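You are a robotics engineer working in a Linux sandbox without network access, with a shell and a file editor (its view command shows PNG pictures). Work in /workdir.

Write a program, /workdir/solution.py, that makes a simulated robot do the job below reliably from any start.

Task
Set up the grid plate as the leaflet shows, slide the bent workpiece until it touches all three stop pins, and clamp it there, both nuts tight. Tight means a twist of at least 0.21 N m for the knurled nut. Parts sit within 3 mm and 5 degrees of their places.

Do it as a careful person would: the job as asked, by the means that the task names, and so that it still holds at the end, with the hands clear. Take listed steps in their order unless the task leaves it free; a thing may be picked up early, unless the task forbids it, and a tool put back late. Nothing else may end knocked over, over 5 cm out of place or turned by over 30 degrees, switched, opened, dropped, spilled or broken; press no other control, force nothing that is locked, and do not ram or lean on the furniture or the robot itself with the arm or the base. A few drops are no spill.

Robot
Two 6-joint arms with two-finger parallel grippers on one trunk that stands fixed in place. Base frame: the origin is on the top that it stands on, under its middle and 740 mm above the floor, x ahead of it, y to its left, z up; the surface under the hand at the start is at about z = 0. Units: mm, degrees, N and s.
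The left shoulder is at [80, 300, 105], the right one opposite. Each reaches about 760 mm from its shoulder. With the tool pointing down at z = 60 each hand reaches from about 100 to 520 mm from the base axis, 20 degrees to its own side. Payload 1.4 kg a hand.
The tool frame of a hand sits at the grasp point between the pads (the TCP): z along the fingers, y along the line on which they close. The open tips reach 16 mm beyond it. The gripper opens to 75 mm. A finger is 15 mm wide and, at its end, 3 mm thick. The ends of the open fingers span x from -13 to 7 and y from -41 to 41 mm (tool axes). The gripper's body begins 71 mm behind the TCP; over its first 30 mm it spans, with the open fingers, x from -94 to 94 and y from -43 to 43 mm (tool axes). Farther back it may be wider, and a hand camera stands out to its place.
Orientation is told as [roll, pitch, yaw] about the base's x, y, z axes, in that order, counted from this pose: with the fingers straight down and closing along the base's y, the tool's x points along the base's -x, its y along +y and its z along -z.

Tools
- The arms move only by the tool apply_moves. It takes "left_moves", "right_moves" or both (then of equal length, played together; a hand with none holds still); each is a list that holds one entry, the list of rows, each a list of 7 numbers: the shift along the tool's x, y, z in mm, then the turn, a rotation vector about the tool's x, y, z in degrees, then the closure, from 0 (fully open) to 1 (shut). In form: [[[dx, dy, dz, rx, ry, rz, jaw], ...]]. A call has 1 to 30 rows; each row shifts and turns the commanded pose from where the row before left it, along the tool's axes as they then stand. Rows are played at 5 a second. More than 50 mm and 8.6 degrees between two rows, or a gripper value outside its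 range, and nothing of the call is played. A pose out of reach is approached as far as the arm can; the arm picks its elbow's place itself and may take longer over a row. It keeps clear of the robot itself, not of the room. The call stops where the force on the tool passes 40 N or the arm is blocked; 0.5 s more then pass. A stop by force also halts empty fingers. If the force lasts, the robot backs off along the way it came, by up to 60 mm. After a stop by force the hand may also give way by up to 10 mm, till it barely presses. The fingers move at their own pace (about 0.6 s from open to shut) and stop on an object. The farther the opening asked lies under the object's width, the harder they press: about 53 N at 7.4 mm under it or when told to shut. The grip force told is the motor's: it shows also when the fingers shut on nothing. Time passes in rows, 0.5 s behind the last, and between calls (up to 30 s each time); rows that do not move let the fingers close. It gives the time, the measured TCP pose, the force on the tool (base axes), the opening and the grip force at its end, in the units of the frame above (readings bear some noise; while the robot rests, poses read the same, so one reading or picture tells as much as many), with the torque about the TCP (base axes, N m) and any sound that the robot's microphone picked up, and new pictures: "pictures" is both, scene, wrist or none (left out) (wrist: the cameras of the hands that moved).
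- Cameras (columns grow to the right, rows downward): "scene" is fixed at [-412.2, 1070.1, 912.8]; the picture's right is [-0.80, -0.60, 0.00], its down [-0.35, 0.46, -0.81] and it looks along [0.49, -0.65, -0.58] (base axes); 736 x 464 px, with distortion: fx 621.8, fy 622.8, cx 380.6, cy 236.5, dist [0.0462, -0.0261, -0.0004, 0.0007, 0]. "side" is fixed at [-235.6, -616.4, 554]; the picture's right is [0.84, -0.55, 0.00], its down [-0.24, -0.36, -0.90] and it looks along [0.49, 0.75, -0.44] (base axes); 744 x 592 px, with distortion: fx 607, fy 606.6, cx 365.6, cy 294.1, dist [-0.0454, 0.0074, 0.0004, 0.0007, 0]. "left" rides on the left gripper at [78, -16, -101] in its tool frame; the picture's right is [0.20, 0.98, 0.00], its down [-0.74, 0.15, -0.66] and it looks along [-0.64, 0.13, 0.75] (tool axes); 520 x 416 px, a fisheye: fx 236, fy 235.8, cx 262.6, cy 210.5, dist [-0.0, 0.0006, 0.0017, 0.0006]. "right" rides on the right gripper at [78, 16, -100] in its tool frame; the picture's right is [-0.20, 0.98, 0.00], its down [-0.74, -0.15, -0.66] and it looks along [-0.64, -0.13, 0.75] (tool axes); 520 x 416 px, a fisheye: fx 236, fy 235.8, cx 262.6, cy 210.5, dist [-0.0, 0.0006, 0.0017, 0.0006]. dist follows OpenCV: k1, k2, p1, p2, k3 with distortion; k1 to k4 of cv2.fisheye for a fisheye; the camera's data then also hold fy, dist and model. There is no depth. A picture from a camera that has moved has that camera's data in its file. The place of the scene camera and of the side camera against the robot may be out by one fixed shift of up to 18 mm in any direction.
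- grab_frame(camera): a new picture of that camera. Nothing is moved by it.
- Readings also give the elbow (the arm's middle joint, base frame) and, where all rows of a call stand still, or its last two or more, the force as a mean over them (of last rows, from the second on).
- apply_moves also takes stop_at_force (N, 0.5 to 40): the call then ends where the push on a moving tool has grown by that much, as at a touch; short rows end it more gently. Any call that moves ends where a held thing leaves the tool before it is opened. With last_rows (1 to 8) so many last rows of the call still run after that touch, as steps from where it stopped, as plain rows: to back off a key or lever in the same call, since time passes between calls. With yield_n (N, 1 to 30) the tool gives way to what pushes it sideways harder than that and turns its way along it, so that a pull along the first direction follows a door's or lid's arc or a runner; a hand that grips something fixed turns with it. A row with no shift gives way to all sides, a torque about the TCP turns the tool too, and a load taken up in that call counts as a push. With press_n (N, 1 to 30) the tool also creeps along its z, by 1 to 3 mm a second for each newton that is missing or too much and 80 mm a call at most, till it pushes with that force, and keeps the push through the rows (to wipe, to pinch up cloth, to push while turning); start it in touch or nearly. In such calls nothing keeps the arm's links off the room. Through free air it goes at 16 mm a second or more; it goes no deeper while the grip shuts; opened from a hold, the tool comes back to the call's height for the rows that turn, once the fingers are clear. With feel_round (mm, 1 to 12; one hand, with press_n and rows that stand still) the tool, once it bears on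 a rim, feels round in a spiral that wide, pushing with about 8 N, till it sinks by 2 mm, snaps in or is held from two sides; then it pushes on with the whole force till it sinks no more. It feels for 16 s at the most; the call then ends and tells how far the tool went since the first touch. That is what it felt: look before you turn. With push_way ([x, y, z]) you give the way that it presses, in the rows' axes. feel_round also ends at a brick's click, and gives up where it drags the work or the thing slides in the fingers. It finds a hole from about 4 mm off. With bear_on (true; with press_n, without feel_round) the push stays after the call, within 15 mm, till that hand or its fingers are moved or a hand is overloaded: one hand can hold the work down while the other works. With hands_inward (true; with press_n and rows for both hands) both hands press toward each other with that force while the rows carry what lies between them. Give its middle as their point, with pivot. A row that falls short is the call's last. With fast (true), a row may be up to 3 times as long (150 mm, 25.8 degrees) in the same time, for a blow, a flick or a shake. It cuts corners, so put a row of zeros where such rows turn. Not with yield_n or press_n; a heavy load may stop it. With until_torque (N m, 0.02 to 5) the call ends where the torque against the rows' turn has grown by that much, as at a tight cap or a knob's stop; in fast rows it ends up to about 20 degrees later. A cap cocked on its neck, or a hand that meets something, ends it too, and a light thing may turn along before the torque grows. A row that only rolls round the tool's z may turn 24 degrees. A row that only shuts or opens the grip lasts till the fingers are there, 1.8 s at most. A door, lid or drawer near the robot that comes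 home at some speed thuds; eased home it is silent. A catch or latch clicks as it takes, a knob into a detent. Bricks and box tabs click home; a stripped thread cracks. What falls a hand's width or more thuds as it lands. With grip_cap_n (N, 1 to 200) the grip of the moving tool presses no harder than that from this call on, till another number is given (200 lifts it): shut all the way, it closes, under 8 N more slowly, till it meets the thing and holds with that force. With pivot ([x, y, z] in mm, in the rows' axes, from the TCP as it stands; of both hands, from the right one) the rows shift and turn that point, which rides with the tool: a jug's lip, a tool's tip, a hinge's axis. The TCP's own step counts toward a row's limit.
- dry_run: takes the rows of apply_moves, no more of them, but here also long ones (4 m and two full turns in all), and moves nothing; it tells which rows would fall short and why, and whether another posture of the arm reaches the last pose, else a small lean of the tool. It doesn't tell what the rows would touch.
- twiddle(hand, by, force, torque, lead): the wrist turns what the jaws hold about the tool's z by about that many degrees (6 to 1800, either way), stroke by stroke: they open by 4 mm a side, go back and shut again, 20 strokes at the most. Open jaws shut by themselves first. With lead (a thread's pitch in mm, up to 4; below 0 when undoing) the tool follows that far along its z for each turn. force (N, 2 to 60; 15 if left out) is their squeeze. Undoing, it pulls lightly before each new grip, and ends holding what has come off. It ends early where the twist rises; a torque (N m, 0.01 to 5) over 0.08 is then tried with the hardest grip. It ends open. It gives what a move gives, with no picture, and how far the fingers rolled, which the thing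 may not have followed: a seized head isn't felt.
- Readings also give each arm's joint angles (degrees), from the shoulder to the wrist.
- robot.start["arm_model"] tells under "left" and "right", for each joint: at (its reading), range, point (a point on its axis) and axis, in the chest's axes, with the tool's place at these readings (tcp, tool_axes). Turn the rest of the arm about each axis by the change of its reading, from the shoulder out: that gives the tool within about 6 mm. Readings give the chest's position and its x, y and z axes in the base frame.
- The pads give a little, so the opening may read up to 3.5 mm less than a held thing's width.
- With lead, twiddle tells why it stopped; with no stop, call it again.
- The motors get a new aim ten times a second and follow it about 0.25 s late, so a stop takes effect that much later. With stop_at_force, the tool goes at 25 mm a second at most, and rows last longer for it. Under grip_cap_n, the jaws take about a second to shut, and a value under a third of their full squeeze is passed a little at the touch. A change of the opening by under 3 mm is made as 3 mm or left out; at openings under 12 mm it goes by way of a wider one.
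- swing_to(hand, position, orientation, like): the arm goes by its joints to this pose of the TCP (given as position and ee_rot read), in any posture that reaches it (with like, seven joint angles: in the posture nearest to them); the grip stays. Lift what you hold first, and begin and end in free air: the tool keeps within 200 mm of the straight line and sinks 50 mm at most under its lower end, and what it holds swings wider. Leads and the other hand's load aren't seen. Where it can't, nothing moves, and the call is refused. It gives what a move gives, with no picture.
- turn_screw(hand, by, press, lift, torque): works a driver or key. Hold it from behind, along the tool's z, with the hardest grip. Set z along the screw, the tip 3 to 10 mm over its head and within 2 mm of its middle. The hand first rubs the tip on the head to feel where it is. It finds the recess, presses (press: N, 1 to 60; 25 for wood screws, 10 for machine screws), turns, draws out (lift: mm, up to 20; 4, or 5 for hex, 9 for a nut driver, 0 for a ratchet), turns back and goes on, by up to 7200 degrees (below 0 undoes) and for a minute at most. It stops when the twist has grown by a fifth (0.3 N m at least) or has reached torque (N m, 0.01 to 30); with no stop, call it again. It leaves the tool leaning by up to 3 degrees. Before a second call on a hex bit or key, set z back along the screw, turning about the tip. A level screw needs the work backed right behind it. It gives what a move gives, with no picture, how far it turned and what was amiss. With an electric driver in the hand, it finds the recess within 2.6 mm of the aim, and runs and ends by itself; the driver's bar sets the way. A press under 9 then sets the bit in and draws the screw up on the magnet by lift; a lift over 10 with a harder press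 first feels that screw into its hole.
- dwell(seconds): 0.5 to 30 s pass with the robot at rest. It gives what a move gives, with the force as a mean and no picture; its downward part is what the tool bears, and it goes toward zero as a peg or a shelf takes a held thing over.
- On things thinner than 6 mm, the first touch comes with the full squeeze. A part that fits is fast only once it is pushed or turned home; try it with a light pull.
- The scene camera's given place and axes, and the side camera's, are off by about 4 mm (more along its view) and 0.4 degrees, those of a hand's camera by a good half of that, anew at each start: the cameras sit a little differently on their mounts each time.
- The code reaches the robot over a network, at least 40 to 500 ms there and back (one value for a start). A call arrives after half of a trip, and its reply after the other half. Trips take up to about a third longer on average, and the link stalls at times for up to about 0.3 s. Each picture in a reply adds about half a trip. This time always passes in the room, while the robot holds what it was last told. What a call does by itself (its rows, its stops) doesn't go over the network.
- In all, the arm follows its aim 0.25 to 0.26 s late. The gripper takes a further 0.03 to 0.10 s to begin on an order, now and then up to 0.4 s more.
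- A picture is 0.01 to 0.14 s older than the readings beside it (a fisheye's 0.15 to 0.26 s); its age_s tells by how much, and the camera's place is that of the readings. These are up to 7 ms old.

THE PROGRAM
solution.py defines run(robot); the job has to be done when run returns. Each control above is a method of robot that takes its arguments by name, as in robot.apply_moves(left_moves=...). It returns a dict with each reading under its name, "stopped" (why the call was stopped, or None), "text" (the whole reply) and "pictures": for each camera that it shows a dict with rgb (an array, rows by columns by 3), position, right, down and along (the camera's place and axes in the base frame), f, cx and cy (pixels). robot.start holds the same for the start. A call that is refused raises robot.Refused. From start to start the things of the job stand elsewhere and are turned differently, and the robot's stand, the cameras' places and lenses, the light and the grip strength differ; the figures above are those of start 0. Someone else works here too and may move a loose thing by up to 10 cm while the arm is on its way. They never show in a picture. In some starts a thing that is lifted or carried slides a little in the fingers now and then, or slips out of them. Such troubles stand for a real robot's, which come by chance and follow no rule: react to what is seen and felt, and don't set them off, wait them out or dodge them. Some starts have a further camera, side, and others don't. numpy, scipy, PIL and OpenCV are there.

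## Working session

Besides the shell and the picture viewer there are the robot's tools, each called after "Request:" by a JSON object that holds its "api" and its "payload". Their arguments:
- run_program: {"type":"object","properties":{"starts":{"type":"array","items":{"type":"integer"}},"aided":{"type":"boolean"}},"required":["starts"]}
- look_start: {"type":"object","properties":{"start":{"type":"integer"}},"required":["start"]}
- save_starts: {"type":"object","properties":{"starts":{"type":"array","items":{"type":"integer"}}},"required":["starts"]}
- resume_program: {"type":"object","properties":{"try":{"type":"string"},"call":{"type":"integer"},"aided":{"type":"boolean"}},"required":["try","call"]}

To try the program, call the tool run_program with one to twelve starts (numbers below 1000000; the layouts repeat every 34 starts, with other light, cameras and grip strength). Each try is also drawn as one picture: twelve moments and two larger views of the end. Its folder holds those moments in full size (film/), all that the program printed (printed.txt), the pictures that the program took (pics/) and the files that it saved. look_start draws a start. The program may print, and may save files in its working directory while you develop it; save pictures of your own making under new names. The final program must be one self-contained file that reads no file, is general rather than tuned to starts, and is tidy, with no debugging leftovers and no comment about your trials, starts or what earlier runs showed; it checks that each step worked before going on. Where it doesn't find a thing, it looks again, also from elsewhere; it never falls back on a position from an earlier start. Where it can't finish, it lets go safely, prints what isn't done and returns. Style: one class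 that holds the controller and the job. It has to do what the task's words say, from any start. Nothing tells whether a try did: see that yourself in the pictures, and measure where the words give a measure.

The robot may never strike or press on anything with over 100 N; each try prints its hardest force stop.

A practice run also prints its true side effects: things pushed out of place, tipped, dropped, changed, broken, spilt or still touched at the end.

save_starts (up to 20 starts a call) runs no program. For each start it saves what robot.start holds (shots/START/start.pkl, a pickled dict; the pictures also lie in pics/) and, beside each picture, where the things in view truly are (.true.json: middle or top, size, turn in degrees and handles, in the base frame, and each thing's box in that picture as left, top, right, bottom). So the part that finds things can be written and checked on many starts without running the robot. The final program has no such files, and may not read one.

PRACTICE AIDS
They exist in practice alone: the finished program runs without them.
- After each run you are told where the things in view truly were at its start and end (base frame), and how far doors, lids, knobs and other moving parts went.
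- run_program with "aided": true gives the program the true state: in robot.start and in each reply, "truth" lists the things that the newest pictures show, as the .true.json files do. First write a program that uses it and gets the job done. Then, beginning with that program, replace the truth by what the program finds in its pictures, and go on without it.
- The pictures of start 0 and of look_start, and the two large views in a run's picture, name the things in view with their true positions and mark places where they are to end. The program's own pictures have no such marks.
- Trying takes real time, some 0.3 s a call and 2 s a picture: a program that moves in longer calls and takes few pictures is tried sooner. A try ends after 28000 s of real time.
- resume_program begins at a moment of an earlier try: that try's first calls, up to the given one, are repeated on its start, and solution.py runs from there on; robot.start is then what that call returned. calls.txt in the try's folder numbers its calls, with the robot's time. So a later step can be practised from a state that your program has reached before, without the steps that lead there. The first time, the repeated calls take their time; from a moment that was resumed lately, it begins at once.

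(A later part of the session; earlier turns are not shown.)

```bash
cd /workdir && cat src/c_arm.py src/d_cal.py src/e_plan.py
```

```text
class Fixturer:
    """Drives both arms, keeps a model of the bench and does the job."""

    def __init__(self, robot):
        self.robot = robot
        self.arms = [self.new_arm(name) for name in SIDE]
        self.plate, self.busy, self.missed, self.fallen = None, None, {}, False
        self.parts, self.furniture, self.leaflet, self.rack = [], [], [], []
        self.clear, self.bin, self.known, self.ground = np.zeros((4, *CELLS.shape[:2]), bool)

    # ---- Arms

    def new_arm(self, name):
        start = self.robot.start
        tool = read_pose(start, name)
        q = joints_for(SIDE[name], tool)
        mount = np.linalg.inv(tool) @ camera_pose(start["pictures"][name])
        return Record(name=name, side=SIDE[name], q=q, aim=q.copy(), slack=0.0, jaw=0.0, force=np.zeros(3),
                      width=start[name + "_width"], given_mount=mount, mount=mount, errors=ERROR_MEAN.copy(),
                      base=np.eye(4), sightings=[], failures=[], barred=[], trail=[], held=None)

    def note(self, arm, tool):
        q = joints_for(arm.side, tool)
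        arm.slack = np.clip(arm.slack + (q[0] - arm.q[0]) / JOINT_PLAY, -1, 1)
        arm.q = q

    def take_reply(self, reply):
        self.reply = reply
        for arm in self.arms:
            self.note(arm, read_pose(reply, arm.name))
            arm.width = reply[arm.name + "_width"]
            arm.force = np.array(reply.get(arm.name + "_mean force", reply[arm.name + "_wrist_force"]))
        return reply

    def joints(self, arm):
        return arm.q + joint_errors(arm.errors, arm.q, arm.slack)

    def tool(self, arm, q=None):
        return arm.base @ chain(arm.side, self.joints(arm) if q is None else q)[0] @ pose(position=arm.errors[12] * Z)

    def solve(self, arm, tool):
        return joints_for(arm.side, np.linalg.inv(arm.base) @ tool @ pose(position=-arm.errors[12] * Z))

    def aims(self, arm, path):
        """Commands that lead each moving joint by its friction and play, and leave the others slack."""
        at, way, slack, out = self.joints(arm), np.zeros(6), arm.slack, [arm.aim]
        for q in path:
            moving = np.abs(q - at) > 0.05
            way, at = np.where(moving, np.sign(q - at), way), np.where(moving, q, at)
            slack = way[0] or slack
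            out.append(at + way * FRICTION - joint_errors(arm.errors, at - arm.errors[:6], slack))
        return np.clip(out, JOINT_LOW - 1, JOINT_HIGH + 1), way

    def play(self, paths, free=True, **options):
        """Moves arms along (arm, joint path) pairs of equal length. Tells why they stopped short, if they did."""
        plans = [(arm, *self.aims(arm, path)) for arm, path in paths]
        limits = (135, 24) if options.get("fast") else (45, 8)
        cuts = np.max([row_lengths(steps_between(chain(arm.side, aims)[0]), *limits) for arm, aims, _ in plans], 0)
        clock = np.concatenate([[0]] + [k + np.linspace(0, 1, int(cut) + 2)[1:] for k, cut in enumerate(cuts)])
        for first in range(0, len(clock) - 1, 30):
            moves = {}
            for arm, aims, _ in plans:
                part = resample(aims, np.arange(len(aims)), clock[first:first + 31])
                moves.update(rows_along(arm, part))
                arm.aim = part[-1]
            reply = self.take_reply(self.robot.apply_moves(pictures="none", **moves, **options))
            short = "out of reach" in reply["text"] and any(np.abs(arm.q - arm.aim).max() > 2 for arm, _, _ in plans)
            if reply["stopped"] or short:
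                for arm, _, _ in plans:
                    arm.aim = arm.q.copy()
                return reply["stopped"] or "out of reach"
        for arm, _, way in plans if free else ():
            surplus = arm.aim - arm.q - way * FRICTION
            beyond = np.sign(surplus) * np.maximum(np.abs(surplus) - np.where(way, 0.35, FRICTION + 0.1), 0)
            arm.aim = arm.aim - beyond - 0.3 * np.abs(way) * (surplus - beyond)
        return None

    def sweep(self, arm, stations, rows=0):
        """A path by the joints through stations, gentle at both ends."""
        stations = [self.joints(arm), *stations]
        fine = np.vstack([np.linspace(a, b, 24, endpoint=False) for a, b in zip(stations, stations[1:])] + [stations[-1]])
        clock = np.r_[0, np.cumsum(row_lengths(steps_between(self.tool(arm, fine)), 32, 6.5) + 1e-6)]
        rows = max(rows, int(clock[-1]) + 3)
        speed = np.minimum(np.minimum(np.arange(rows) + 1, np.arange(rows, 0, -1)), 3)
        return resample(fine, clock, np.cumsum(speed) / speed.sum() * clock[-1])

    def line(self, arm, goal, step, start=None):
        """The joint path that takes the tool straight to a pose, in steps of so many mm."""
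        start = self.tool(arm) if start is None else start
        change = as_change(np.linalg.inv(start) @ goal)
        rows = int(max(np.linalg.norm(change[:3]) / step, np.linalg.norm(change[3:]) / 4)) + 1
        return self.solve(arm, np.array([start @ nudge(change * (k + 1) / rows) for k in range(rows)]))

    def glide(self, arm, goal, step=8, free=True, **options):
        """Takes the tool straight to a pose, as far as that is in reach."""
        path = self.line(arm, goal, step)
        path = path[np.cumprod(self.reachable(arm, path, -6)) > 0]
        return self.play([(arm, path)], free, **options) if len(path) else "out of reach"

    def settle(self, arm, goal, point=(0, 0, 0), within=0.6, tries=7):
        """Brings a point of the tool to where it lies at a near pose. Each joint that moves adds scatter, so few do."""
        weight = np.array([1, 1, 0.6, 0.9, 0.9, 0.5])
        for _ in range(tries):
            q = self.joints(arm)
            _, joints, axes = chain(arm.side, q)
            tool, joints = self.tool(arm), place(arm.base, joints)
            at = place(tool, np.asarray(point, float))
            miss = weight * np.r_[place(goal, np.asarray(point, float)) - at, as_change(goal @ np.linalg.inv(tool))[3:]]
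            if np.linalg.norm(miss[:2]) < within and np.linalg.norm(miss) < 2 * within:
                return True
            effect = weight[:, None] * np.vstack([np.radians(np.cross(axes, at - joints)).T, axes.T])
            choices = []
            for code in range(1, 64):
                used = effect * (code >> np.arange(6) & 1)
                change = np.linalg.solve(used.T @ used + 0.01 * np.eye(6), used.T @ miss)
                choices.append((np.sum((miss - used @ change) ** 2) + np.sum((JOINT_SCATTER * used) ** 2), code, change))
            if not self.reachable(arm, q + min(choices)[2], -1) or self.play([(arm, [q + min(choices)[2]])]):
                break
        return False

    def set_jaw(self, arm, width, rows):
        """Opens or shuts the fingers over so many rows, the arm at rest; with no rows, during its next move."""
        jaws = np.linspace(1 - arm.width / 75, 1 - width / 75, rows + 1)[1:].clip(0, 1)
        arm.jaw = float(np.clip(1 - width / 75, 0, 1))
        if rows:
            moves = {arm.name + "_moves": [[[0] * 6 + [jaw] for jaw in jaws.tolist()]]}
            self.take_reply(self.robot.apply_moves(pictures="none", **moves))

    def look(self, arm):
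        picture = self.robot.grab_frame(camera=arm.name)["pictures"][arm.name]
        self.note(arm, camera_pose(picture) @ np.linalg.inv(arm.given_mount))
        return Record(arm=arm, rgb=picture["rgb"], q=arm.q, slack=arm.slack, width=arm.width,
                      lens=(picture["f"], picture["fy"], picture["cx"], picture["cy"], *picture["dist"]),
                      others=[(other, other.q) for other in self.arms])

    # ---- Calibration

    def camera(self, arm, q, slack, errors=None):
        errors = arm.errors if errors is None else errors
        tool = base_error(arm.side, errors) @ chain(arm.side, q + joint_errors(errors, q, slack))[0]
        return tool @ nudge([0, 0, errors[12], *errors[9:12]]) @ arm.mount

    def develop(self, view):
        """Adds to a picture its colours, the camera's pose and the mask of what the hand leaves in sight."""
        arm = view.arm
        logs = np.log(view.rgb * arm.gains + 4, dtype=np.float32)
        soft = np.log(cv2.GaussianBlur(view.rgb * arm.gains, (0, 0), 1.1) + 4)
        view.light, view.hue = logs.mean(2), soft[..., ::2] - soft[..., 1:2]
        view.mat = np.linalg.norm(view.hue - MAT_HUE, axis=-1) < 0.17
        view.grey = (np.linalg.norm(view.hue, axis=-1) < 0.22) & ~view.mat
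        view.tints, view.camera = {}, nudge([0, 0, 0, *arm.errors[9:12]]) @ arm.mount
        rows, columns = np.indices(view.mat.shape)
        view.lit = (np.hypot(columns - view.lens[2], rows - view.lens[3]) < 254) & (np.minimum(rows, columns) > 1)
        view.free = view.lit & ~cover(view, hand_pieces(view.width), 3)
        view.camera = self.camera(arm, view.q, view.slack)
        view.mat_light = np.median(view.light[view.mat & view.free]) if (view.mat & view.free).sum() > 500 else np.log(70)
        return view

    def learn_camera(self, arm, views):
        """Finds a camera's colour cast from the hand's grey, and its true place from the open fingers."""
        mean = np.mean([view.rgb for view in views], 0).astype(np.float32)
        grey = mean[370:410, 230:290].mean((0, 1))
        arm.gains = grey.mean() / grey
        image = cv2.GaussianBlur(np.sqrt(mean * arm.gains), (0, 0), 0.7)
        image = image.mean(2) + 2 * np.abs(image[..., 1] - image[..., 0])
        half, depth = views[0].width / 2, np.arange(2, 32, 2.0)
        edges = [np.c_[6.15 + 0 * depth, half + 3.05 + 0.143 * depth + 0.0015 * depth ** 2, 16 - depth],
                 np.linspace([4.7, half, 16], [-2, half, 16], 5),
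                 np.linspace([6.15, half + 1.1, 16], [6.15, half + 2, 16], 3),
                 np.c_[-3.5 - 1.4 * depth, half + 0 * depth, 16 - 1.593 * depth - 0.011 * depth ** 2]]
        points, normals = [], []
        for sign in (1, -1):
            inner = project(views[0], np.array([0, sign * (half + 5), -8]), arm.mount)
            for edge in edges:
                pixels = project(views[0], edge * [1, sign, 1], arm.mount)
                normal = unit(np.gradient(pixels, axis=0)[:, ::-1] * [1, -1])
                points.append(edge * [1, sign, 1])
                normals.append(normal * np.sign((pixels.mean(0) - inner) @ normal.mean(0)))
        points, normals, shift = np.vstack(points), np.vstack(normals), np.zeros(3)
        for reach in (14, 8, 5, 3, 2, 2):
            pixels = project(views[0], points - shift, arm.mount)
            along = np.arange(-reach - 1, reach + 1.1, 0.5)
            profile = sample(image, pixels[:, None] + normals[:, None] * along[:, None])
            rise = profile[:, 4:] - profile[:, :-4]
            best = np.clip(rise.argmax(1), 1, rise.shape[1] - 2)
            around = np.take_along_axis(rise, best[:, None] + [-1, 0, 1], 1).T
            seen = pixels + normals * (along[best + 2] + 0.5 * peak_offset(*around))[:, None]
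            weight = np.clip(around[1] / 1.5, 0, 1) * (around[1] > 0.4)
            shift = least_squares(
                lambda x: np.r_[weight * ((project(views[0], points - x, arm.mount) - seen) * normals).sum(1), 0.05 * x],
                shift, loss="cauchy", f_scale=max(0.4, reach / 4)).x
        arm.mount = shifted(arm.mount, shift)

    def add_sighting(self, view, fix):
        """Calibrates anew with the fit of the plate's holes in one more picture."""
        spread = 0.3 ** 2 * np.linalg.inv(fix.jacobian.T @ fix.jacobian) + np.diag([0.8] * 3 + [0.22] * 3) ** 2
        view.arm.sightings.append(Record(q=view.q, slack=view.slack, pivot=fix.pivot, camera=fix.camera,
                                         weight=np.linalg.cholesky(np.linalg.inv(spread)).T))
        self.calibrate()
        view.camera = self.camera(view.arm, view.q, view.slack)

    def calibrate(self):
        """Fits both arms' errors and the plate's place to all sightings of the plate."""
        def plate_at(x):
            return pose(turn(Z, x[2]), [x[0], x[1], PLATE_TOP])

        def misses(x):
            out = []
            for arm, errors in zip(self.arms, x[3:].reshape(2, -1)):
                out.append((errors - ERROR_MEAN) / ERROR_SPREAD)
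                if arm.sightings:
                    q, slack, pivot, camera, weight = stacks[arm.name]
                    holes = shifted(plate_at(x), -HOLE_DEPTH_SEEN * Z) @ pivot
                    seen = self.camera(arm, q, slack, errors) @ np.linalg.inv(camera) @ pivot
                    out.append(np.einsum("nij,nj->ni", weight, as_change(np.linalg.inv(holes) @ seen)).ravel())
            return np.concatenate(out)

        stacks = {arm.name: [np.array([getattr(s, key) for s in arm.sightings])
                             for key in ("q", "slack", "pivot", "camera", "weight")] for arm in self.arms}
        guess = np.concatenate([self.plate[:2, 3], [heading(self.plate[:3, 0])], *[arm.errors for arm in self.arms]])
        fit = least_squares(misses, guess, loss="soft_l1", f_scale=2.5, ftol=1e-4)
        self.plate = plate_at(fit.x)
        for arm, errors in zip(self.arms, fit.x[3:].reshape(2, -1)):
            arm.errors, arm.base = errors, base_error(arm.side, errors)

    def sight_plate(self, view):
        """Uses a picture for the calibration if it shows enough of the plate to name its holes. Tells whether it does."""
        arm = view.arm
        view.camera = self.camera(arm, view.q, view.slack)
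        expected = None if self.plate is None else np.linalg.inv(self.plate) @ view.camera
        fix = arm.sightings and find_holes(view, expected, 0.004) or lock_lattice(view)
        names = name_holes(view, fix) if fix else []
        if expected is not None:
            names = [(score - bool(arm.sightings) * np.linalg.norm((expected @ np.linalg.inv(camera))[:3, 3]) / 5, camera)
                     for score, camera in names if np.trace(camera[:3, :3].T @ expected[:3, :3]) > 2.7]
        names.sort(key=lambda entry: -entry[0])
        if len(names) < 2 or names[0][0] < max(0 if arm.sightings else 12, names[1][0] + 6):
            return False
        fix = track_holes(view, names[0][1], HOLES, (4, 3))
        if fix is None or len(fix.holes) < 7 or fix.miss > 0.7:
            return False
        if self.plate is None:
            self.plate = view.camera @ np.linalg.inv(fix.camera)
        self.add_sighting(view, fix)
        return True

    # ---- Planning

    def obstacles(self, ignore=None):
        """Everything that an arm has to keep clear of, but for the bench top, the plate and the robot itself."""
        shapes = list(self.furniture)
        if self.plate is not None:
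            shapes += [solid(self.plate @ pose(position=GRID[name]), (0, 0, STUD_HEIGHT), 4) for name in STUDS]
        for part in self.parts:
            if part is not ignore and part.grip is None:
                shapes += part_solids(part)
        return shapes

    def clearance(self, arm, q, balls, shapes):
        """For each row of joint angles, the gap to the bench top or the plate, that to some solids, and that to the robot."""
        tool, (links, thick) = self.tool(arm, q), link_balls(arm.side, q)
        points, radii = place(tool, balls[:, :3]), balls[:, 3]
        below = np.minimum((points[..., 2] - radii).min(1), (links[..., 2] - thick).min(1))
        beside = np.full(len(q), np.inf)
        body = np.min([(gap(link, points) - radii).min(1) for link in arm_solids(arm.side, q)[:3]], 0)
        centre = place(tool, np.array([[0, 0, -70.0]]))
        span = np.linalg.norm(balls[:, :3] - [0, 0, -70], axis=1).max() + 60
        plate = [] if self.plate is None else [self.plate_solid()]
        for least, group in ((below, plate), (beside, shapes), (body, BODY[arm.side])):
            for shape in group:
                near = gap(shape, centre)[:, 0] < span
                np.minimum(least, (gap(shape, links) - thick).min(1), out=least)
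                if near.any():
                    least[near] = np.minimum(least[near], (gap(shape, points[near]) - radii).min(1))
        return np.array([below, beside, body])

    def permitted(self, arm, q):
        """Which rows of joint angles the robot's guard lets an arm reach, one after the other, coming from above."""
        other = self.arms[arm is self.arms[0]]
        if other.held or not self.park(other):
            return np.ones(len(q), bool)
        high = raised_over(q[0])
        lead = np.vstack([np.linspace(self.joints(arm), high, 7)[1:], np.linspace(high, q[0], 7)[1:-1]])
        try:
            text = self.robot.dry_run(**rows_along(arm, self.aims(arm, np.vstack([lead, q]))[0]))["text"]
        except self.robot.Refused:
            return np.ones(len(q), bool)
        short = [int(row) for rows in re.findall(r"short: row ([\d, ]+)", text) for row in rows.split(",")]
        return ~np.isin(len(lead) + 1 + np.arange(len(q)), short)

    def balls(self, arm):
        """The hand with what it holds, or with the room that its fingers need for their next move."""
        if arm.held:
            return np.vstack([hand_balls(arm.width, arm.width), load_balls(arm.held)])
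        return hand_balls(*sorted([arm.width, 75 * (1 - arm.jaw)], reverse=True))

    def plate_solid(self):
        return solid(shifted(self.plate, -PLATE_TOP * Z), (*PLATE_HALF, PLATE_TOP))

    def reachable(self, arm, q, spare=2.0):
        read = q - arm.errors[:6]
        with np.errstate(invalid="ignore"):
            return ((read > JOINT_LOW + spare) & (read < JOINT_HIGH - spare)).all(-1) & (q[..., 2] > min(spare, 0) - 62)

    def route(self, arm, goal):
        """Stations of a free way by the joints to a goal, or None. A way with less room is taken if there is no other."""
        start, balls, shapes = self.joints(arm), self.balls(arm), self.obstacles()
        known = {}

        def rooms(q):
            below, beside, body = self.clearance(arm, q, balls, shapes)
            return np.array([np.minimum(below, beside), body])

        def free(a, b, care):
            key = a.tobytes() + b.tobytes()
            if key not in known:
                q = np.linspace(a, b, int(np.abs((b - a) * [2, 2, 2, 1.4, 1, 0.6]).max() / 4) + 2)
                known[key] = np.array([np.abs((q - end) * [5, 5, 5, 4, 3, 1]).max(1) for end in (start, goal)]), *rooms(q)
            away, room, body = known[key]
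            near_ends = (ends[:, :, None] + 0.15 * care ** 2 * away * [[[1]], [[0.3]]]).min(1)
            return (np.all(room > np.minimum(care * TRAVEL_GAP, near_ends[0] - 1.5))
                    and np.all(body > np.minimum(min(care, 1) * BODY_CLEAR, near_ends[1] - 4 / care)))

        def ways_up(q):
            lifts = [q + [0, -lean, -bend, 0, 0, 0] for lean, bend in ((4, 3), (10, 3), (5, 14), (22, 0), (15, 25))]
            lifts += list(self.solve(arm, shifted(self.tool(arm, q), np.outer((50, 120), Z))))
            lifts += [raised_over(q), np.array([q[0], -12, 14, -30, 0, q[5]])]
            return [lift for lift in lifts if self.reachable(arm, lift, 0)]

        ends, ups, downs = rooms(np.array([start, goal])), ways_up(start), ways_up(goal)
        options = [[]] + [[q] for q in ups + downs] + [[a, b] for a in ups for b in downs]
        options.sort(key=lambda via: effort(np.diff([start, *via, goal], axis=0)).sum())
        options += [[a, ups[-1], downs[-1], b] for a in ups for b in downs]
        for care in (1.8, 1, 0.55, 0.3)[not arm.held:]:
            for via in options:
                stations = [start, *via, goal]
                if all(free(a, b, care) for a, b in zip(stations, stations[1:])):
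                    return stations[1:]
        return None

    def travel(self, arm, goal):
        """Takes an arm to joint angles through free air, with the other one parked. Tells whether it got there."""
        if not self.reachable(arm, goal, -6) or not self.park(self.arms[arm is self.arms[0]]):
            return False
        self.busy = arm
        return self.go(arm, goal)

    def go(self, arm, goal):
        """Takes an arm along a route. Out of a dead end it first goes back the way it came."""
        stations = self.route(arm, goal)
        while stations is None and arm.trail and self.route(arm, mirrored(arm.side, PARK)) is None:
            self.play([(arm, self.sweep(arm, [arm.trail.pop()]))])
            stations = self.route(arm, goal)
        if stations is None:
            return False
        arm.trail = [*arm.trail, self.joints(arm), *stations[:-1]][-12:]
        if self.play([(arm, self.sweep(arm, stations))]):
            return False
        return row_lengths(steps_between(np.array([self.tool(arm), self.tool(arm, goal)])), 22, 4.5)[0] < 1

    def park(self, arm):
        goal = mirrored(arm.side, PARK)
        return np.abs(arm.q + arm.errors[:6] - goal).max() < 5 or self.go(arm, goal)

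    def view_poses(self, arm, target, distance, rate):
        """Free poses from which a hand's camera sees a point, best first. rate(lines of sight, joints) is their cost."""
        turns = np.array(np.meshgrid(np.arange(-180, 180, 15), np.arange(-60, 36, 12), np.arange(-45, 46, 15))).reshape(3, -1)
        rotations = turn(Z, turns[0]) @ turn(Y, turns[1]) @ turn(X, turns[2]) @ DOWN
        spot = place(arm.mount, distance * unit(np.array([0, -0.42, 1])))
        tools = pose(rotations, target - rotations @ spot)
        q = self.solve(arm, tools)
        good = self.reachable(arm, q, 4)
        q, eyes = q[good], (tools[good] @ arm.mount)[:, :3, 3]
        order = np.argsort(rate(unit(target - eyes), q) + 0.1 * effort(q - self.joints(arm)))
        balls, shapes = hand_balls(75, 0), self.obstacles()
        for batch in np.split(order, range(24, len(order), 24)):
            roomy = (self.clearance(arm, q[batch], balls, shapes).T > [10, 10, 28]).all(1)
            sight = np.linspace(eyes[batch], target - 45 * unit(target - eyes[batch]), 12, axis=1)
            screens = shapes + BODY[arm.side] + arm_solids(arm.side, q[batch])[:3]
            yield from q[batch[roomy & (np.min([gap(shape, sight).min(1) for shape in screens], 0) > 10)]]

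    def look_at(self, arm, target, distances, rate):
        """A picture of a point from a fitting pose, or None."""
        for distance in distances:
            for _, q in zip(range(4), self.view_poses(arm, target, distance, rate)):
                if self.travel(arm, q):
                    return self.develop(self.look(arm))
        return None

    def look_from(self, slant, point, distances, earlier=()):
        """A picture of a point at about a slant from above, from another side than earlier ones. None if no arm gets there."""
        def rate(sight, q):
            same = [np.maximum(sight @ unit(point - view.camera[:3, 3]) - 0.7, 0) for view in earlier]
            return ((np.degrees(np.arccos(-sight[:, 2])) - slant) / 16) ** 2 + np.abs(q[:, 4]) / 40 + 20 * sum(same)

        def remoteness(arm):
            return abs(np.hypot(point[0] - 60, point[1] - 300 * arm.side) - 280) - 40 * (arm is self.busy)

        for arm in sorted(self.arms, key=remoteness):
            self.set_jaw(arm, 75, 0)
            view = self.look_at(arm, point, distances, rate)
            if view is not None:
                return view
        return None
```

```bash
cd /workdir && cat src/f_find.py src/f_grasp.py
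```

```text
    # ---- Finding things

    def bare(self, view, but=None):
        """A picture without the robot, the leaflet and the parts that are known, but with what lies on the workpiece."""
        shapes = MAST + self.leaflet
        for arm, q in view.others:
            shapes += arm_solids(arm.side, q + arm.errors[:6])[:3 if arm is view.arm else None]
        pieces = [piece for part in self.parts if part is not but for piece in part_pieces(part)]
        pieces += [place(self.plate, GRID[name] + lathe((3, 0), (3, STUD_HEIGHT))) for name in STUDS]
        deck = cover(view, [part_pieces(part)[0] for part in self.parts if part.home and part.kind is WORKPIECE])
        above = [piece for piece in pieces if piece[:, 2].max() > DECK_TOP + 3]
        out = masked(view, shade_of(view, shapes) | cover(view, pieces, 3) & ~deck | cover(view, above, 3))
        darker = cv2.morphologyEx(cv2.GaussianBlur(view.light, (0, 0), 1), cv2.MORPH_BLACKHAT, np.ones((61, 61)))
        on_plate = cover(view, [place(shape.at, box(-shape.half, shape.half)) for shape in FEET + [self.plate_solid()]])
        out.tints = {"black": tint(view, "black") * np.where(on_plate, ramp(darker, 0.5, 0.9), 1)}
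        return out

    def supports(self, but=None):
        """The solids on which a part could come to rest."""
        return self.rack + [self.plate_solid()] + [
            part_solids(part)[0] for part in self.parts if part is not but and part.home and part.kind in (PAD, WORKPIECE)]

    def trials(self, kind, view, point, leaning):
        """Poses in which a picture would show a part at a point, each with a handicap for being unlikely."""
        turns = [(stance[:3, :3], 0.01 * k + 0.005 * cost * bool(k)) for k, (stance, cost) in enumerate(kind.stances)]
        if leaning:
            axes, tilts = ([Y], (25, 45, 65, 115, 135)) if kind.closing is None else ([X, -X, Y, -Y], (18,))
            turns += [(turn(axis, tilt), 0.06) for axis in axes for tilt in tilts]
        floors = {0.0} | {round(shape.at[2, 3] + shape.half[2]) for shape in self.supports() if gap(shape, point[None])[0] < 45}
        out = []
        for rotation, handicap in turns:
            even = kind.closing is None and abs(rotation[2, 2]) > 0.99
            for turned in turn(Z, np.arange(0, 360, 360 if even else 15)) @ rotation:
                lowest = (kind.corners @ turned[2]).min()
                out += [(turned, floor - lowest, handicap) for floor in floors]
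        if kind in (PAD, PIN) and PLATE_TOP in floors:
            out.append((np.eye(3), PLATE_TOP - PEG_LENGTH, -0.02))
        return [(pose(turned, cast(view, point - view.camera[:3, 3], z + turned[2] @ kind.middle) - turned @ kind.middle), handicap)
                for turned, z, handicap in out]

    def stands(self, part):
        """Whether a part could be at a pose: on free ground, not in or under anything, and borne by something."""
        corners, centre, supports = place(part.at, part.kind.corners), middle(part), self.supports()
        lowest = corners[:, 2].min()
        if (centre[:2] < MAP_LOW).any() or (centre[:2] > MAP_HIGH).any() or not on_map(self.ground.view(np.uint8), centre[None])[0]:
            return False
        if abs(lowest - PLATE_TOP + PEG_LENGTH) < 1 and part.kind in (PAD, PIN):
            return np.linalg.norm(place(self.plate, HOLES) - centre * (X + Y) - PLATE_TOP * Z, axis=1).min() < 8
        under = np.array([[*centre[:2], lowest - 1]])
        bearers = [shape for shape in supports if not (part.kind.colour == "black" and shape in self.rack)]
        return (min(gap(shape, corners[corners[:, 2] > lowest + 4]).min() for shape in supports) > -4
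                and min(gap(shape, np.linspace(centre, centre + 16 * Z, 17)).min() for shape in supports) > 0
                and (lowest < 2 or min(gap(shape, under)[0] for shape in bearers) < 0))

    def explain(self, views, kinds, point, leaning=False):
        """The kinds and poses that explain what the pictures show at a point, as parts with a score, best first."""
        def worth(view):
            sight = point - view.camera[:3, 3]
            around = project(view, point + dots((-0.4, 0, 0.4), (-0.4, 0, 0.4)) * kinds[0].size)
            return sample(view.free.astype(np.float32), around).mean() ** 2 * np.maximum(-sight[2], 0) / np.linalg.norm(sight) ** 2.5

        views = sorted(views, key=worth, reverse=True)[:4]
        views = [view for view in views if worth(view) >= 0.3 * worth(views[0])]
        out = []
        for kind in kinds:
            poses, handicaps = zip(*self.trials(kind, views[0], point, leaning))
            out += [new_part(kind, at, score - handicap) for score, at, handicap in zip(*match(views, kind, point, poses), handicaps)]
        return filter(self.stands, sorted(out, key=lambda guess: -guess.score))

    def spots(self, views, colours, cells):
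        """For each colour, the points at which the pictures agree on a patch of it, the clearest first."""
        out = {colour: [] for colour in colours}
        ground = on_map(self.ground.view(np.uint8), cells) > 0
        plate, rack = (on_map(footprint(shapes, 6).view(np.uint8), cells) > 0 for shapes in (FEET + [self.plate_solid()], self.rack))
        allowed = {"black": ~rack, "steel": ~grown(plate | rack, 12)}
        for level in LEVELS:
            points = cells + level * Z
            mean = overhead(views, points, colours + ["mat"])
            for colour in colours:
                size = 9.0 if colour == "steel" else 1.3
                shown = mean[colour] * ramp(mean["mat"], 0.6, 0.35) * ground * allowed.get(colour, 1)
                peak = cv2.GaussianBlur(shown, (0, 0), size) - cv2.GaussianBlur(shown, (0, 0), 4 * size)
                found = (peak > 0.17 + 0.25 * plate * (colour == "black")) & (peak == cv2.dilate(peak, disc(6 * size)))
                out[colour] += zip(peak[found], points[found])
        return {colour: [point for _, point in sorted(found, key=lambda entry: -entry[0])] for colour, found in out.items()}

    def recognise(self, views, kinds, cells=CELLS, but=None):
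        """Parts that the pictures show and that are not known yet, of some kinds and their like in colour, best first."""
        views, found = [self.bare(view, but) for view in views], []
        for colour, points in self.spots(views, list(dict.fromkeys(kind.colour for kind in kinds)), cells).items():
            like, left = [kind for kind in KINDS if kind.colour == colour], views
            for point in points[:20]:
                if not any(sample(view.free * tint(view, colour), project(view, point[None]))[0] > 0.2 for view in left):
                    continue
                guess = next(self.explain(left, like, point), None)
                if colour != "black" and (guess is None or guess.score < 0.45):
                    guess = next(self.explain(left, like, point, True), None)
                if guess and guess.score > 0.15:
                    found.append(guess)
                    left = [masked(view, cover(view, part_pieces(guess), 3)) for view in left]
        return sorted(found, key=lambda guess: -guess.score)

    def map_bench(self, views):
        """Finds where the bench is clear, the leaflet, the rack, the bin, and the ground on which parts can be."""
        low, high = (overhead(views, CELLS + level * Z, ("mat", "white", "black", "brass")) for level in LEVELS)
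        self.clear = np.minimum(low["mat"], high["mat"]) > SOME_MAT
        fixed = MAST[:1] + FEET + [self.plate_solid()]
        known = footprint(fixed, 8)
        self.leaflet = find_leaflet((low["mat"] > SOME_MAT) | known, low["white"]) or self.leaflet
        self.rack = find_rack(ramp(high["black"], 0.55, 0.95) * ~known) or self.rack
        self.bin = grown(opened(low["brass"] > 0.5, 32), 24) & ~self.clear
        self.known = footprint(fixed + self.rack + self.leaflet, 12)
        large = [island for island, _, length in islands(opened(~self.clear & ~self.known, 8)) if length > 260]
        self.ground = ~grown(np.any(large + [self.bin], 0), 12) & ~footprint(MAST[:1] + self.leaflet, 6)

    def map_around(self, views, point):
        """Clears the map round a point where near pictures show bare bench."""
        cells = cells_near(point, 130)
        seen = np.all([overhead(views, cells + level * Z, ["mat"])["mat"] > SOME_MAT for level in LEVELS], 0)
        columns, rows = ((cells[seen, :2] - MAP_LOW) / CELL).round().astype(int).T
        self.clear[rows, columns] = True
        self.map_clutter()

    def map_clutter(self, height=CLUTTER_HEIGHT):
        """Takes all that is neither clear nor known for an obstacle, but for the open floor behind the robot."""
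        self.known |= footprint([shape for part in self.parts for shape in part_solids(part)], 14)
        rest = opened(~self.clear & ~self.known & (self.ground | (CELLS[..., 0] > BEHIND)), 4)
        self.furniture = self.leaflet + self.rack + [patch(rest, height), patch(self.bin, BIN_HEIGHT)]

    # ---- Choosing grasps

    def sunk(self, kind, at):
        """How far a part at a pose has to rise to come out of a hole or off a stud."""
        local = np.linalg.inv(self.plate) @ at
        name = min(GRID, key=lambda name: np.linalg.norm((GRID[name] - local[:3, 3])[:2]))
        if np.linalg.norm((GRID[name] - local[:3, 3])[:2]) > 5 or local[2, 2] < 0.9:
            return 0.0
        return max(0.0, (STUD_HEIGHT if name in STUDS and kind.bores else 0) - local[2, 3])

    def stop(self, kind, at, cost=0.0, name=None, skews=(0,)):
        """A place where a part can be taken or left. It may be taken askew by some angles, as the fingers square it."""
        rise = LIFT + self.sunk(kind, at) if kind is not WORKPIECE else 32 + 28 * (at[2, 3] > PLATE_TOP)
        about = place(at, kind.anchor)
        poses = pose(position=about) @ pose(turn(Z, skews)) @ pose(position=-about) @ at
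        return Record(at=at, cost=cost, name=name, rise=rise, poses=(poses[:, None] @ kind.spins).reshape(-1, 4, 4),
                      skew_costs=np.repeat((np.array(skews) / 14) ** 2, len(kind.spins)))

    def relays(self, part):
        """Places to leave a part so as to take it anew: spare holes, and free spots on the bench."""
        kind, stops = part.kind, []
        shapes = self.obstacles(part)
        if kind in (PAD, PIN):
            for name in ("A1", "A3", "A5", "D5", "G1", "G3", "G5"):
                at = self.plate @ pose(position=GRID[name] - PEG_LENGTH * Z)
                if min(gap(shape, place(at, 20 * Z[None]))[0] for shape in shapes) > 18:
                    stops.append(self.stop(kind, at, 2.5, name))
        spots = np.array([[x, y, 12.0] for x in range(60, 521, 20) for y in range(-700, 701, 20)])
        room = np.min([gap(shape, spots) for shape in shapes + [self.plate_solid()]], 0)
        room = room - np.linalg.norm(kind.corners - kind.middle, axis=1).max()
        roomy = (room > 20) & (np.min([gap(foot, spots) for foot in MAST[:1] + FEET], 0) > 100)
        spots, room = spots[roomy], room[roomy]
        wishes = [middle(part), self.plate[:3, 3], (200, 0, 0), (380, 0, 0)]
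        wishes += [(x, y * side, 0) for x, y in ((260, 130), (330, 300), (230, 480)) for side in (1, -1)]
        chosen = {np.argmin(np.linalg.norm(spots - wish, axis=1) - 3 * np.minimum(room, 60)) for wish in wishes if len(spots)}
        for k in sorted(chosen):
            for stance, cost in kind.stances:
                even = kind.closing is None and abs(stance[2, 2]) > 0.9
                for yaw in range(0, 360, 360 if even else 30):
                    at = pose(turn(Z, yaw)) @ stance
                    at = shifted(at, (spots[k] - place(at, kind.middle)) * [1, 1, 0])
                    stops.append(self.stop(kind, at, cost + 2 * ramp(room[k], 50, 20)))
        return stops

    def rate_reach(self, arm, stop, tools):
        """The cost of tool poses at a stop, as far as the arm's reach, the bench and earlier failures go."""
        cost = np.full(tools.shape[:-2], np.inf, np.float32)
        likely = (tools[..., 2, 2] < -0.42) & (np.abs(tools[..., 2, 1]) < 0.45)
        likely[likely] = (tools[likely][:, 2] @ HAND_EXTREMES).min(1) > 0.5
        tools = tools[likely]
        q = self.solve(arm, tools)
        read = q - arm.errors[:6]
        spare = np.minimum(np.minimum(read - JOINT_LOW, JOINT_HIGH - read).min(1), q[:, 2] + 62)
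        lean = np.degrees(np.arcsin(np.abs(tools[:, 2, :2])))
        rated = (2 * ramp(spare, 14, 3) + (lean[:, 0] / 40) ** 2 + lean[:, 1] / 8 + np.abs(q[:, 4]) / 90
                 + np.abs(q[:, 5]) / 200 + ramp(q[:, 2], 0, -60))
        for distance, alignment in likeness(tools, arm.failures, stop):
            rated += 4 * ramp(distance, 36, 18) * ramp(alignment, 2.4, 2.9)
        for distance, alignment in likeness(tools, arm.barred, stop):
            rated[(distance < 8) & (alignment > 2.95)] = np.inf
        cost[likely] = np.where(spare > 3, rated, np.inf)
        return cost

    def rate_room(self, arm, hand, stop, tools, shapes):
        """The further cost of tool poses for how near the hand comes to things there and on its ways in and out."""
        q = self.solve(arm, passages(stop, tools))
        good = self.reachable(arm, q).all(0)
        cost = np.full(len(tools), np.inf)
        if good.any():
            shapes = shapes + ([] if self.on_plate(stop.at) else [self.plate_solid()])
            below, beside, body = self.clearance(arm, q[:, good].reshape(-1, 6), hand, shapes).reshape(3, len(q), -1).min(1)
            tight = 1.5 * ramp(below, 3, 0.5) + 6 * ramp(beside, 14, 1.5) ** 2 + 6 * ramp(body, BODY_CLEAR, BODY_HIT) ** 2
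            cost[good] = np.where((below > 0.5) & (beside > 1.5) & (body > BODY_HIT), tight, np.inf)
        return cost

    def barred(self, arm, hand, stop, tool):
        """Whether the robot's guard would keep an arm from a pose near its body. Such poses are remembered."""
        q = self.solve(arm, passages(stop, tool))
        if self.clearance(arm, q, hand, [])[2].min() > BODY_CLEAR or self.permitted(arm, q).all():
            return False
        arm.barred.append(tool)
        return True

    def plan(self, part, goal, holder=None, relay=True):
        """The next step on the cheapest chain of carries to a goal: the arm, the stop and the tool's pose there.
        That is a grasp, or, for a part in a hand, where to leave it. None if there is no such chain."""
        kind = part.kind
        grasps, grasp_costs = kind.grasps, kind.grasp_costs + 4
        if holder:
            grasps, grasp_costs = np.concatenate([grasps, [np.linalg.inv(part.grip)]]), np.r_[grasp_costs, np.inf]
        loose = kind is STRAP and part.at[2, 3] < 15 or kind in (PIN, SLEEVE) and abs(part.at[2, 2]) < 0.7
        stops = [goal] + ([] if holder else [self.stop(kind, part.at, np.inf, skews=(0, 15, -15, 30, -30) if loose else (0,))])
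        shapes, checked, costs, refusals = self.obstacles(part), {}, [], 0

        def rough_costs(arm, stop, grasps):
            return self.rate_reach(arm, stop, stop.poses[:, None] @ grasps) + stop.skew_costs[:, None]

        def best_spin(stop, arm, grasp):
            tools, cost = stop.poses @ grasp, rough_costs(arm, stop, grasp[None])[:, 0]
            left = np.isfinite(cost)
            cost[left] += self.rate_room(arm, kind.hand, stop, tools[left], shapes)
            return cost.min(), tools[cost.argmin()]

        for enough in (13 if holder is None else 6, 40) if relay else [40]:
            stops += self.relays(part) if costs else []
            costs += [[rough_costs(arm, stop, grasps).min(0) for arm in self.arms] for stop in stops[len(costs):]]
            table = np.array(costs)
            if kind is NUT and goal.name:
                table[0][:, np.abs(grasps[:, 2, 2]) < 0.998] = np.inf
            while refusals < 50 and len(checked) < 5000:
                for key, (cost, _) in checked.items():
                    table[key] = cost
                total, steps = cheapest_chain(table, np.array([stop.cost for stop in stops]), grasp_costs,
                                              holder and self.arms.index(holder))
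                if total > enough:
                    break
                doubtful = [key for key in steps if key not in checked]
                if not doubtful:
                    doubtful = [key for key in steps if self.barred(self.arms[key[1]], kind.hand, stops[key[0]], checked[key][1])]
                    refusals += len(doubtful)
                if not doubtful:
                    stop, arm, _ = steps[0]
                    return Record(arm=self.arms[arm], stop=stops[stop], tool=checked[steps[0]][1], width=kind.width,
                                  squares=True, cost=total)
                for stop, arm, grasp in doubtful:
                    checked[stop, arm, grasp] = best_spin(stops[stop], self.arms[arm], grasps[grasp])
        return None

    def rated_steps(self, stop, tools, costs, width, hand, shapes, squares):
        """The steps, for either arm, that take a part at a stop from those tool poses that are in reach and have room."""
        steps = []
        for arm in self.arms:
            rated = costs + self.rate_reach(arm, stop, tools)
            left = np.isfinite(rated)
            rated[left] += self.rate_room(arm, hand, stop, tools[left], shapes)
            steps += [Record(arm=arm, stop=stop, tool=tool, width=width, squares=squares, cost=cost, hand=hand)
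                      for tool, cost in zip(tools, rated) if np.isfinite(cost)]
        return steps

    def cheapest(self, steps):
        steps = sorted(steps, key=lambda step: step.cost)[:120]
        return next((step for step in steps if not self.barred(step.arm, step.hand, step.stop, step.tool)), None)

    def plan_pinch(self, part):
        """A step that takes a part anyhow, by its middle or an end, with the width that it has that way. Or None."""
        stop, shapes, steps = self.stop(part.kind, part.at), self.obstacles(part), []
        corners, spans = place(part.at, part.kind.corners), np.ptp(part.kind.corners, axis=0)
        for share in (0, -0.3, 0.3):
            spot, slopes = place(part.at, part.kind.middle + share * spans * (spans == spans.max())), np.abs(PINCHES[:, 2, 1])
            widths = 2 * np.abs((corners - spot) @ PINCHES[:, :, 1].T).max(0)
            tools = pose(PINCHES, spot) @ pose(position=(-1, 0, -13))
            lowest = (tools[:, 2] @ HAND_EXTREMES).min(1) - slopes * (widths / 2 + 12)
            tools = shifted(tools, np.outer(np.maximum(1.5 - lowest, 0), Z))
            bites = corners[:, 2].max() - tools[:, 2] @ [1, 0, 16, 1] - slopes * widths / 2
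            for width in range(14, 60, 5):
                fitting = (np.abs(widths - width - 2.5) <= 2.5) & (bites > 1.5)
                costs = 8 / bites[fitting] + width / 30 + 2 * abs(share)
                steps += self.rated_steps(stop, tools[fitting], costs, width, hand_balls(width + JAW_ROOM, width), shapes, False)
        return self.cheapest(steps)

    def plan_far(self, piece):
        """A step that takes the workpiece askew by an end of its flange, for when its middle is out of reach. Or None."""
        stop, shapes, steps = self.stop(WORKPIECE, piece.at), self.obstacles(piece) + part_solids(piece)[1:], []
        hand = hand_balls(20 + JAW_ROOM, 20 + JAW_ROOM)
        for along, skew, _ in dots((-60, -48, -30, 30, 48, 60), range(-60, 61, 15)):
            tools = piece.at @ pose(turn(Z, skew), (along, 44, 0)) @ pose(position=-44 * Y) @ WORKPIECE.grasps
            costs = WORKPIECE.grasp_costs + (abs(along) + abs(skew)) / 30
            steps += self.rated_steps(stop, tools, costs, 20, hand, shapes, True)
        return self.cheapest(steps)
```

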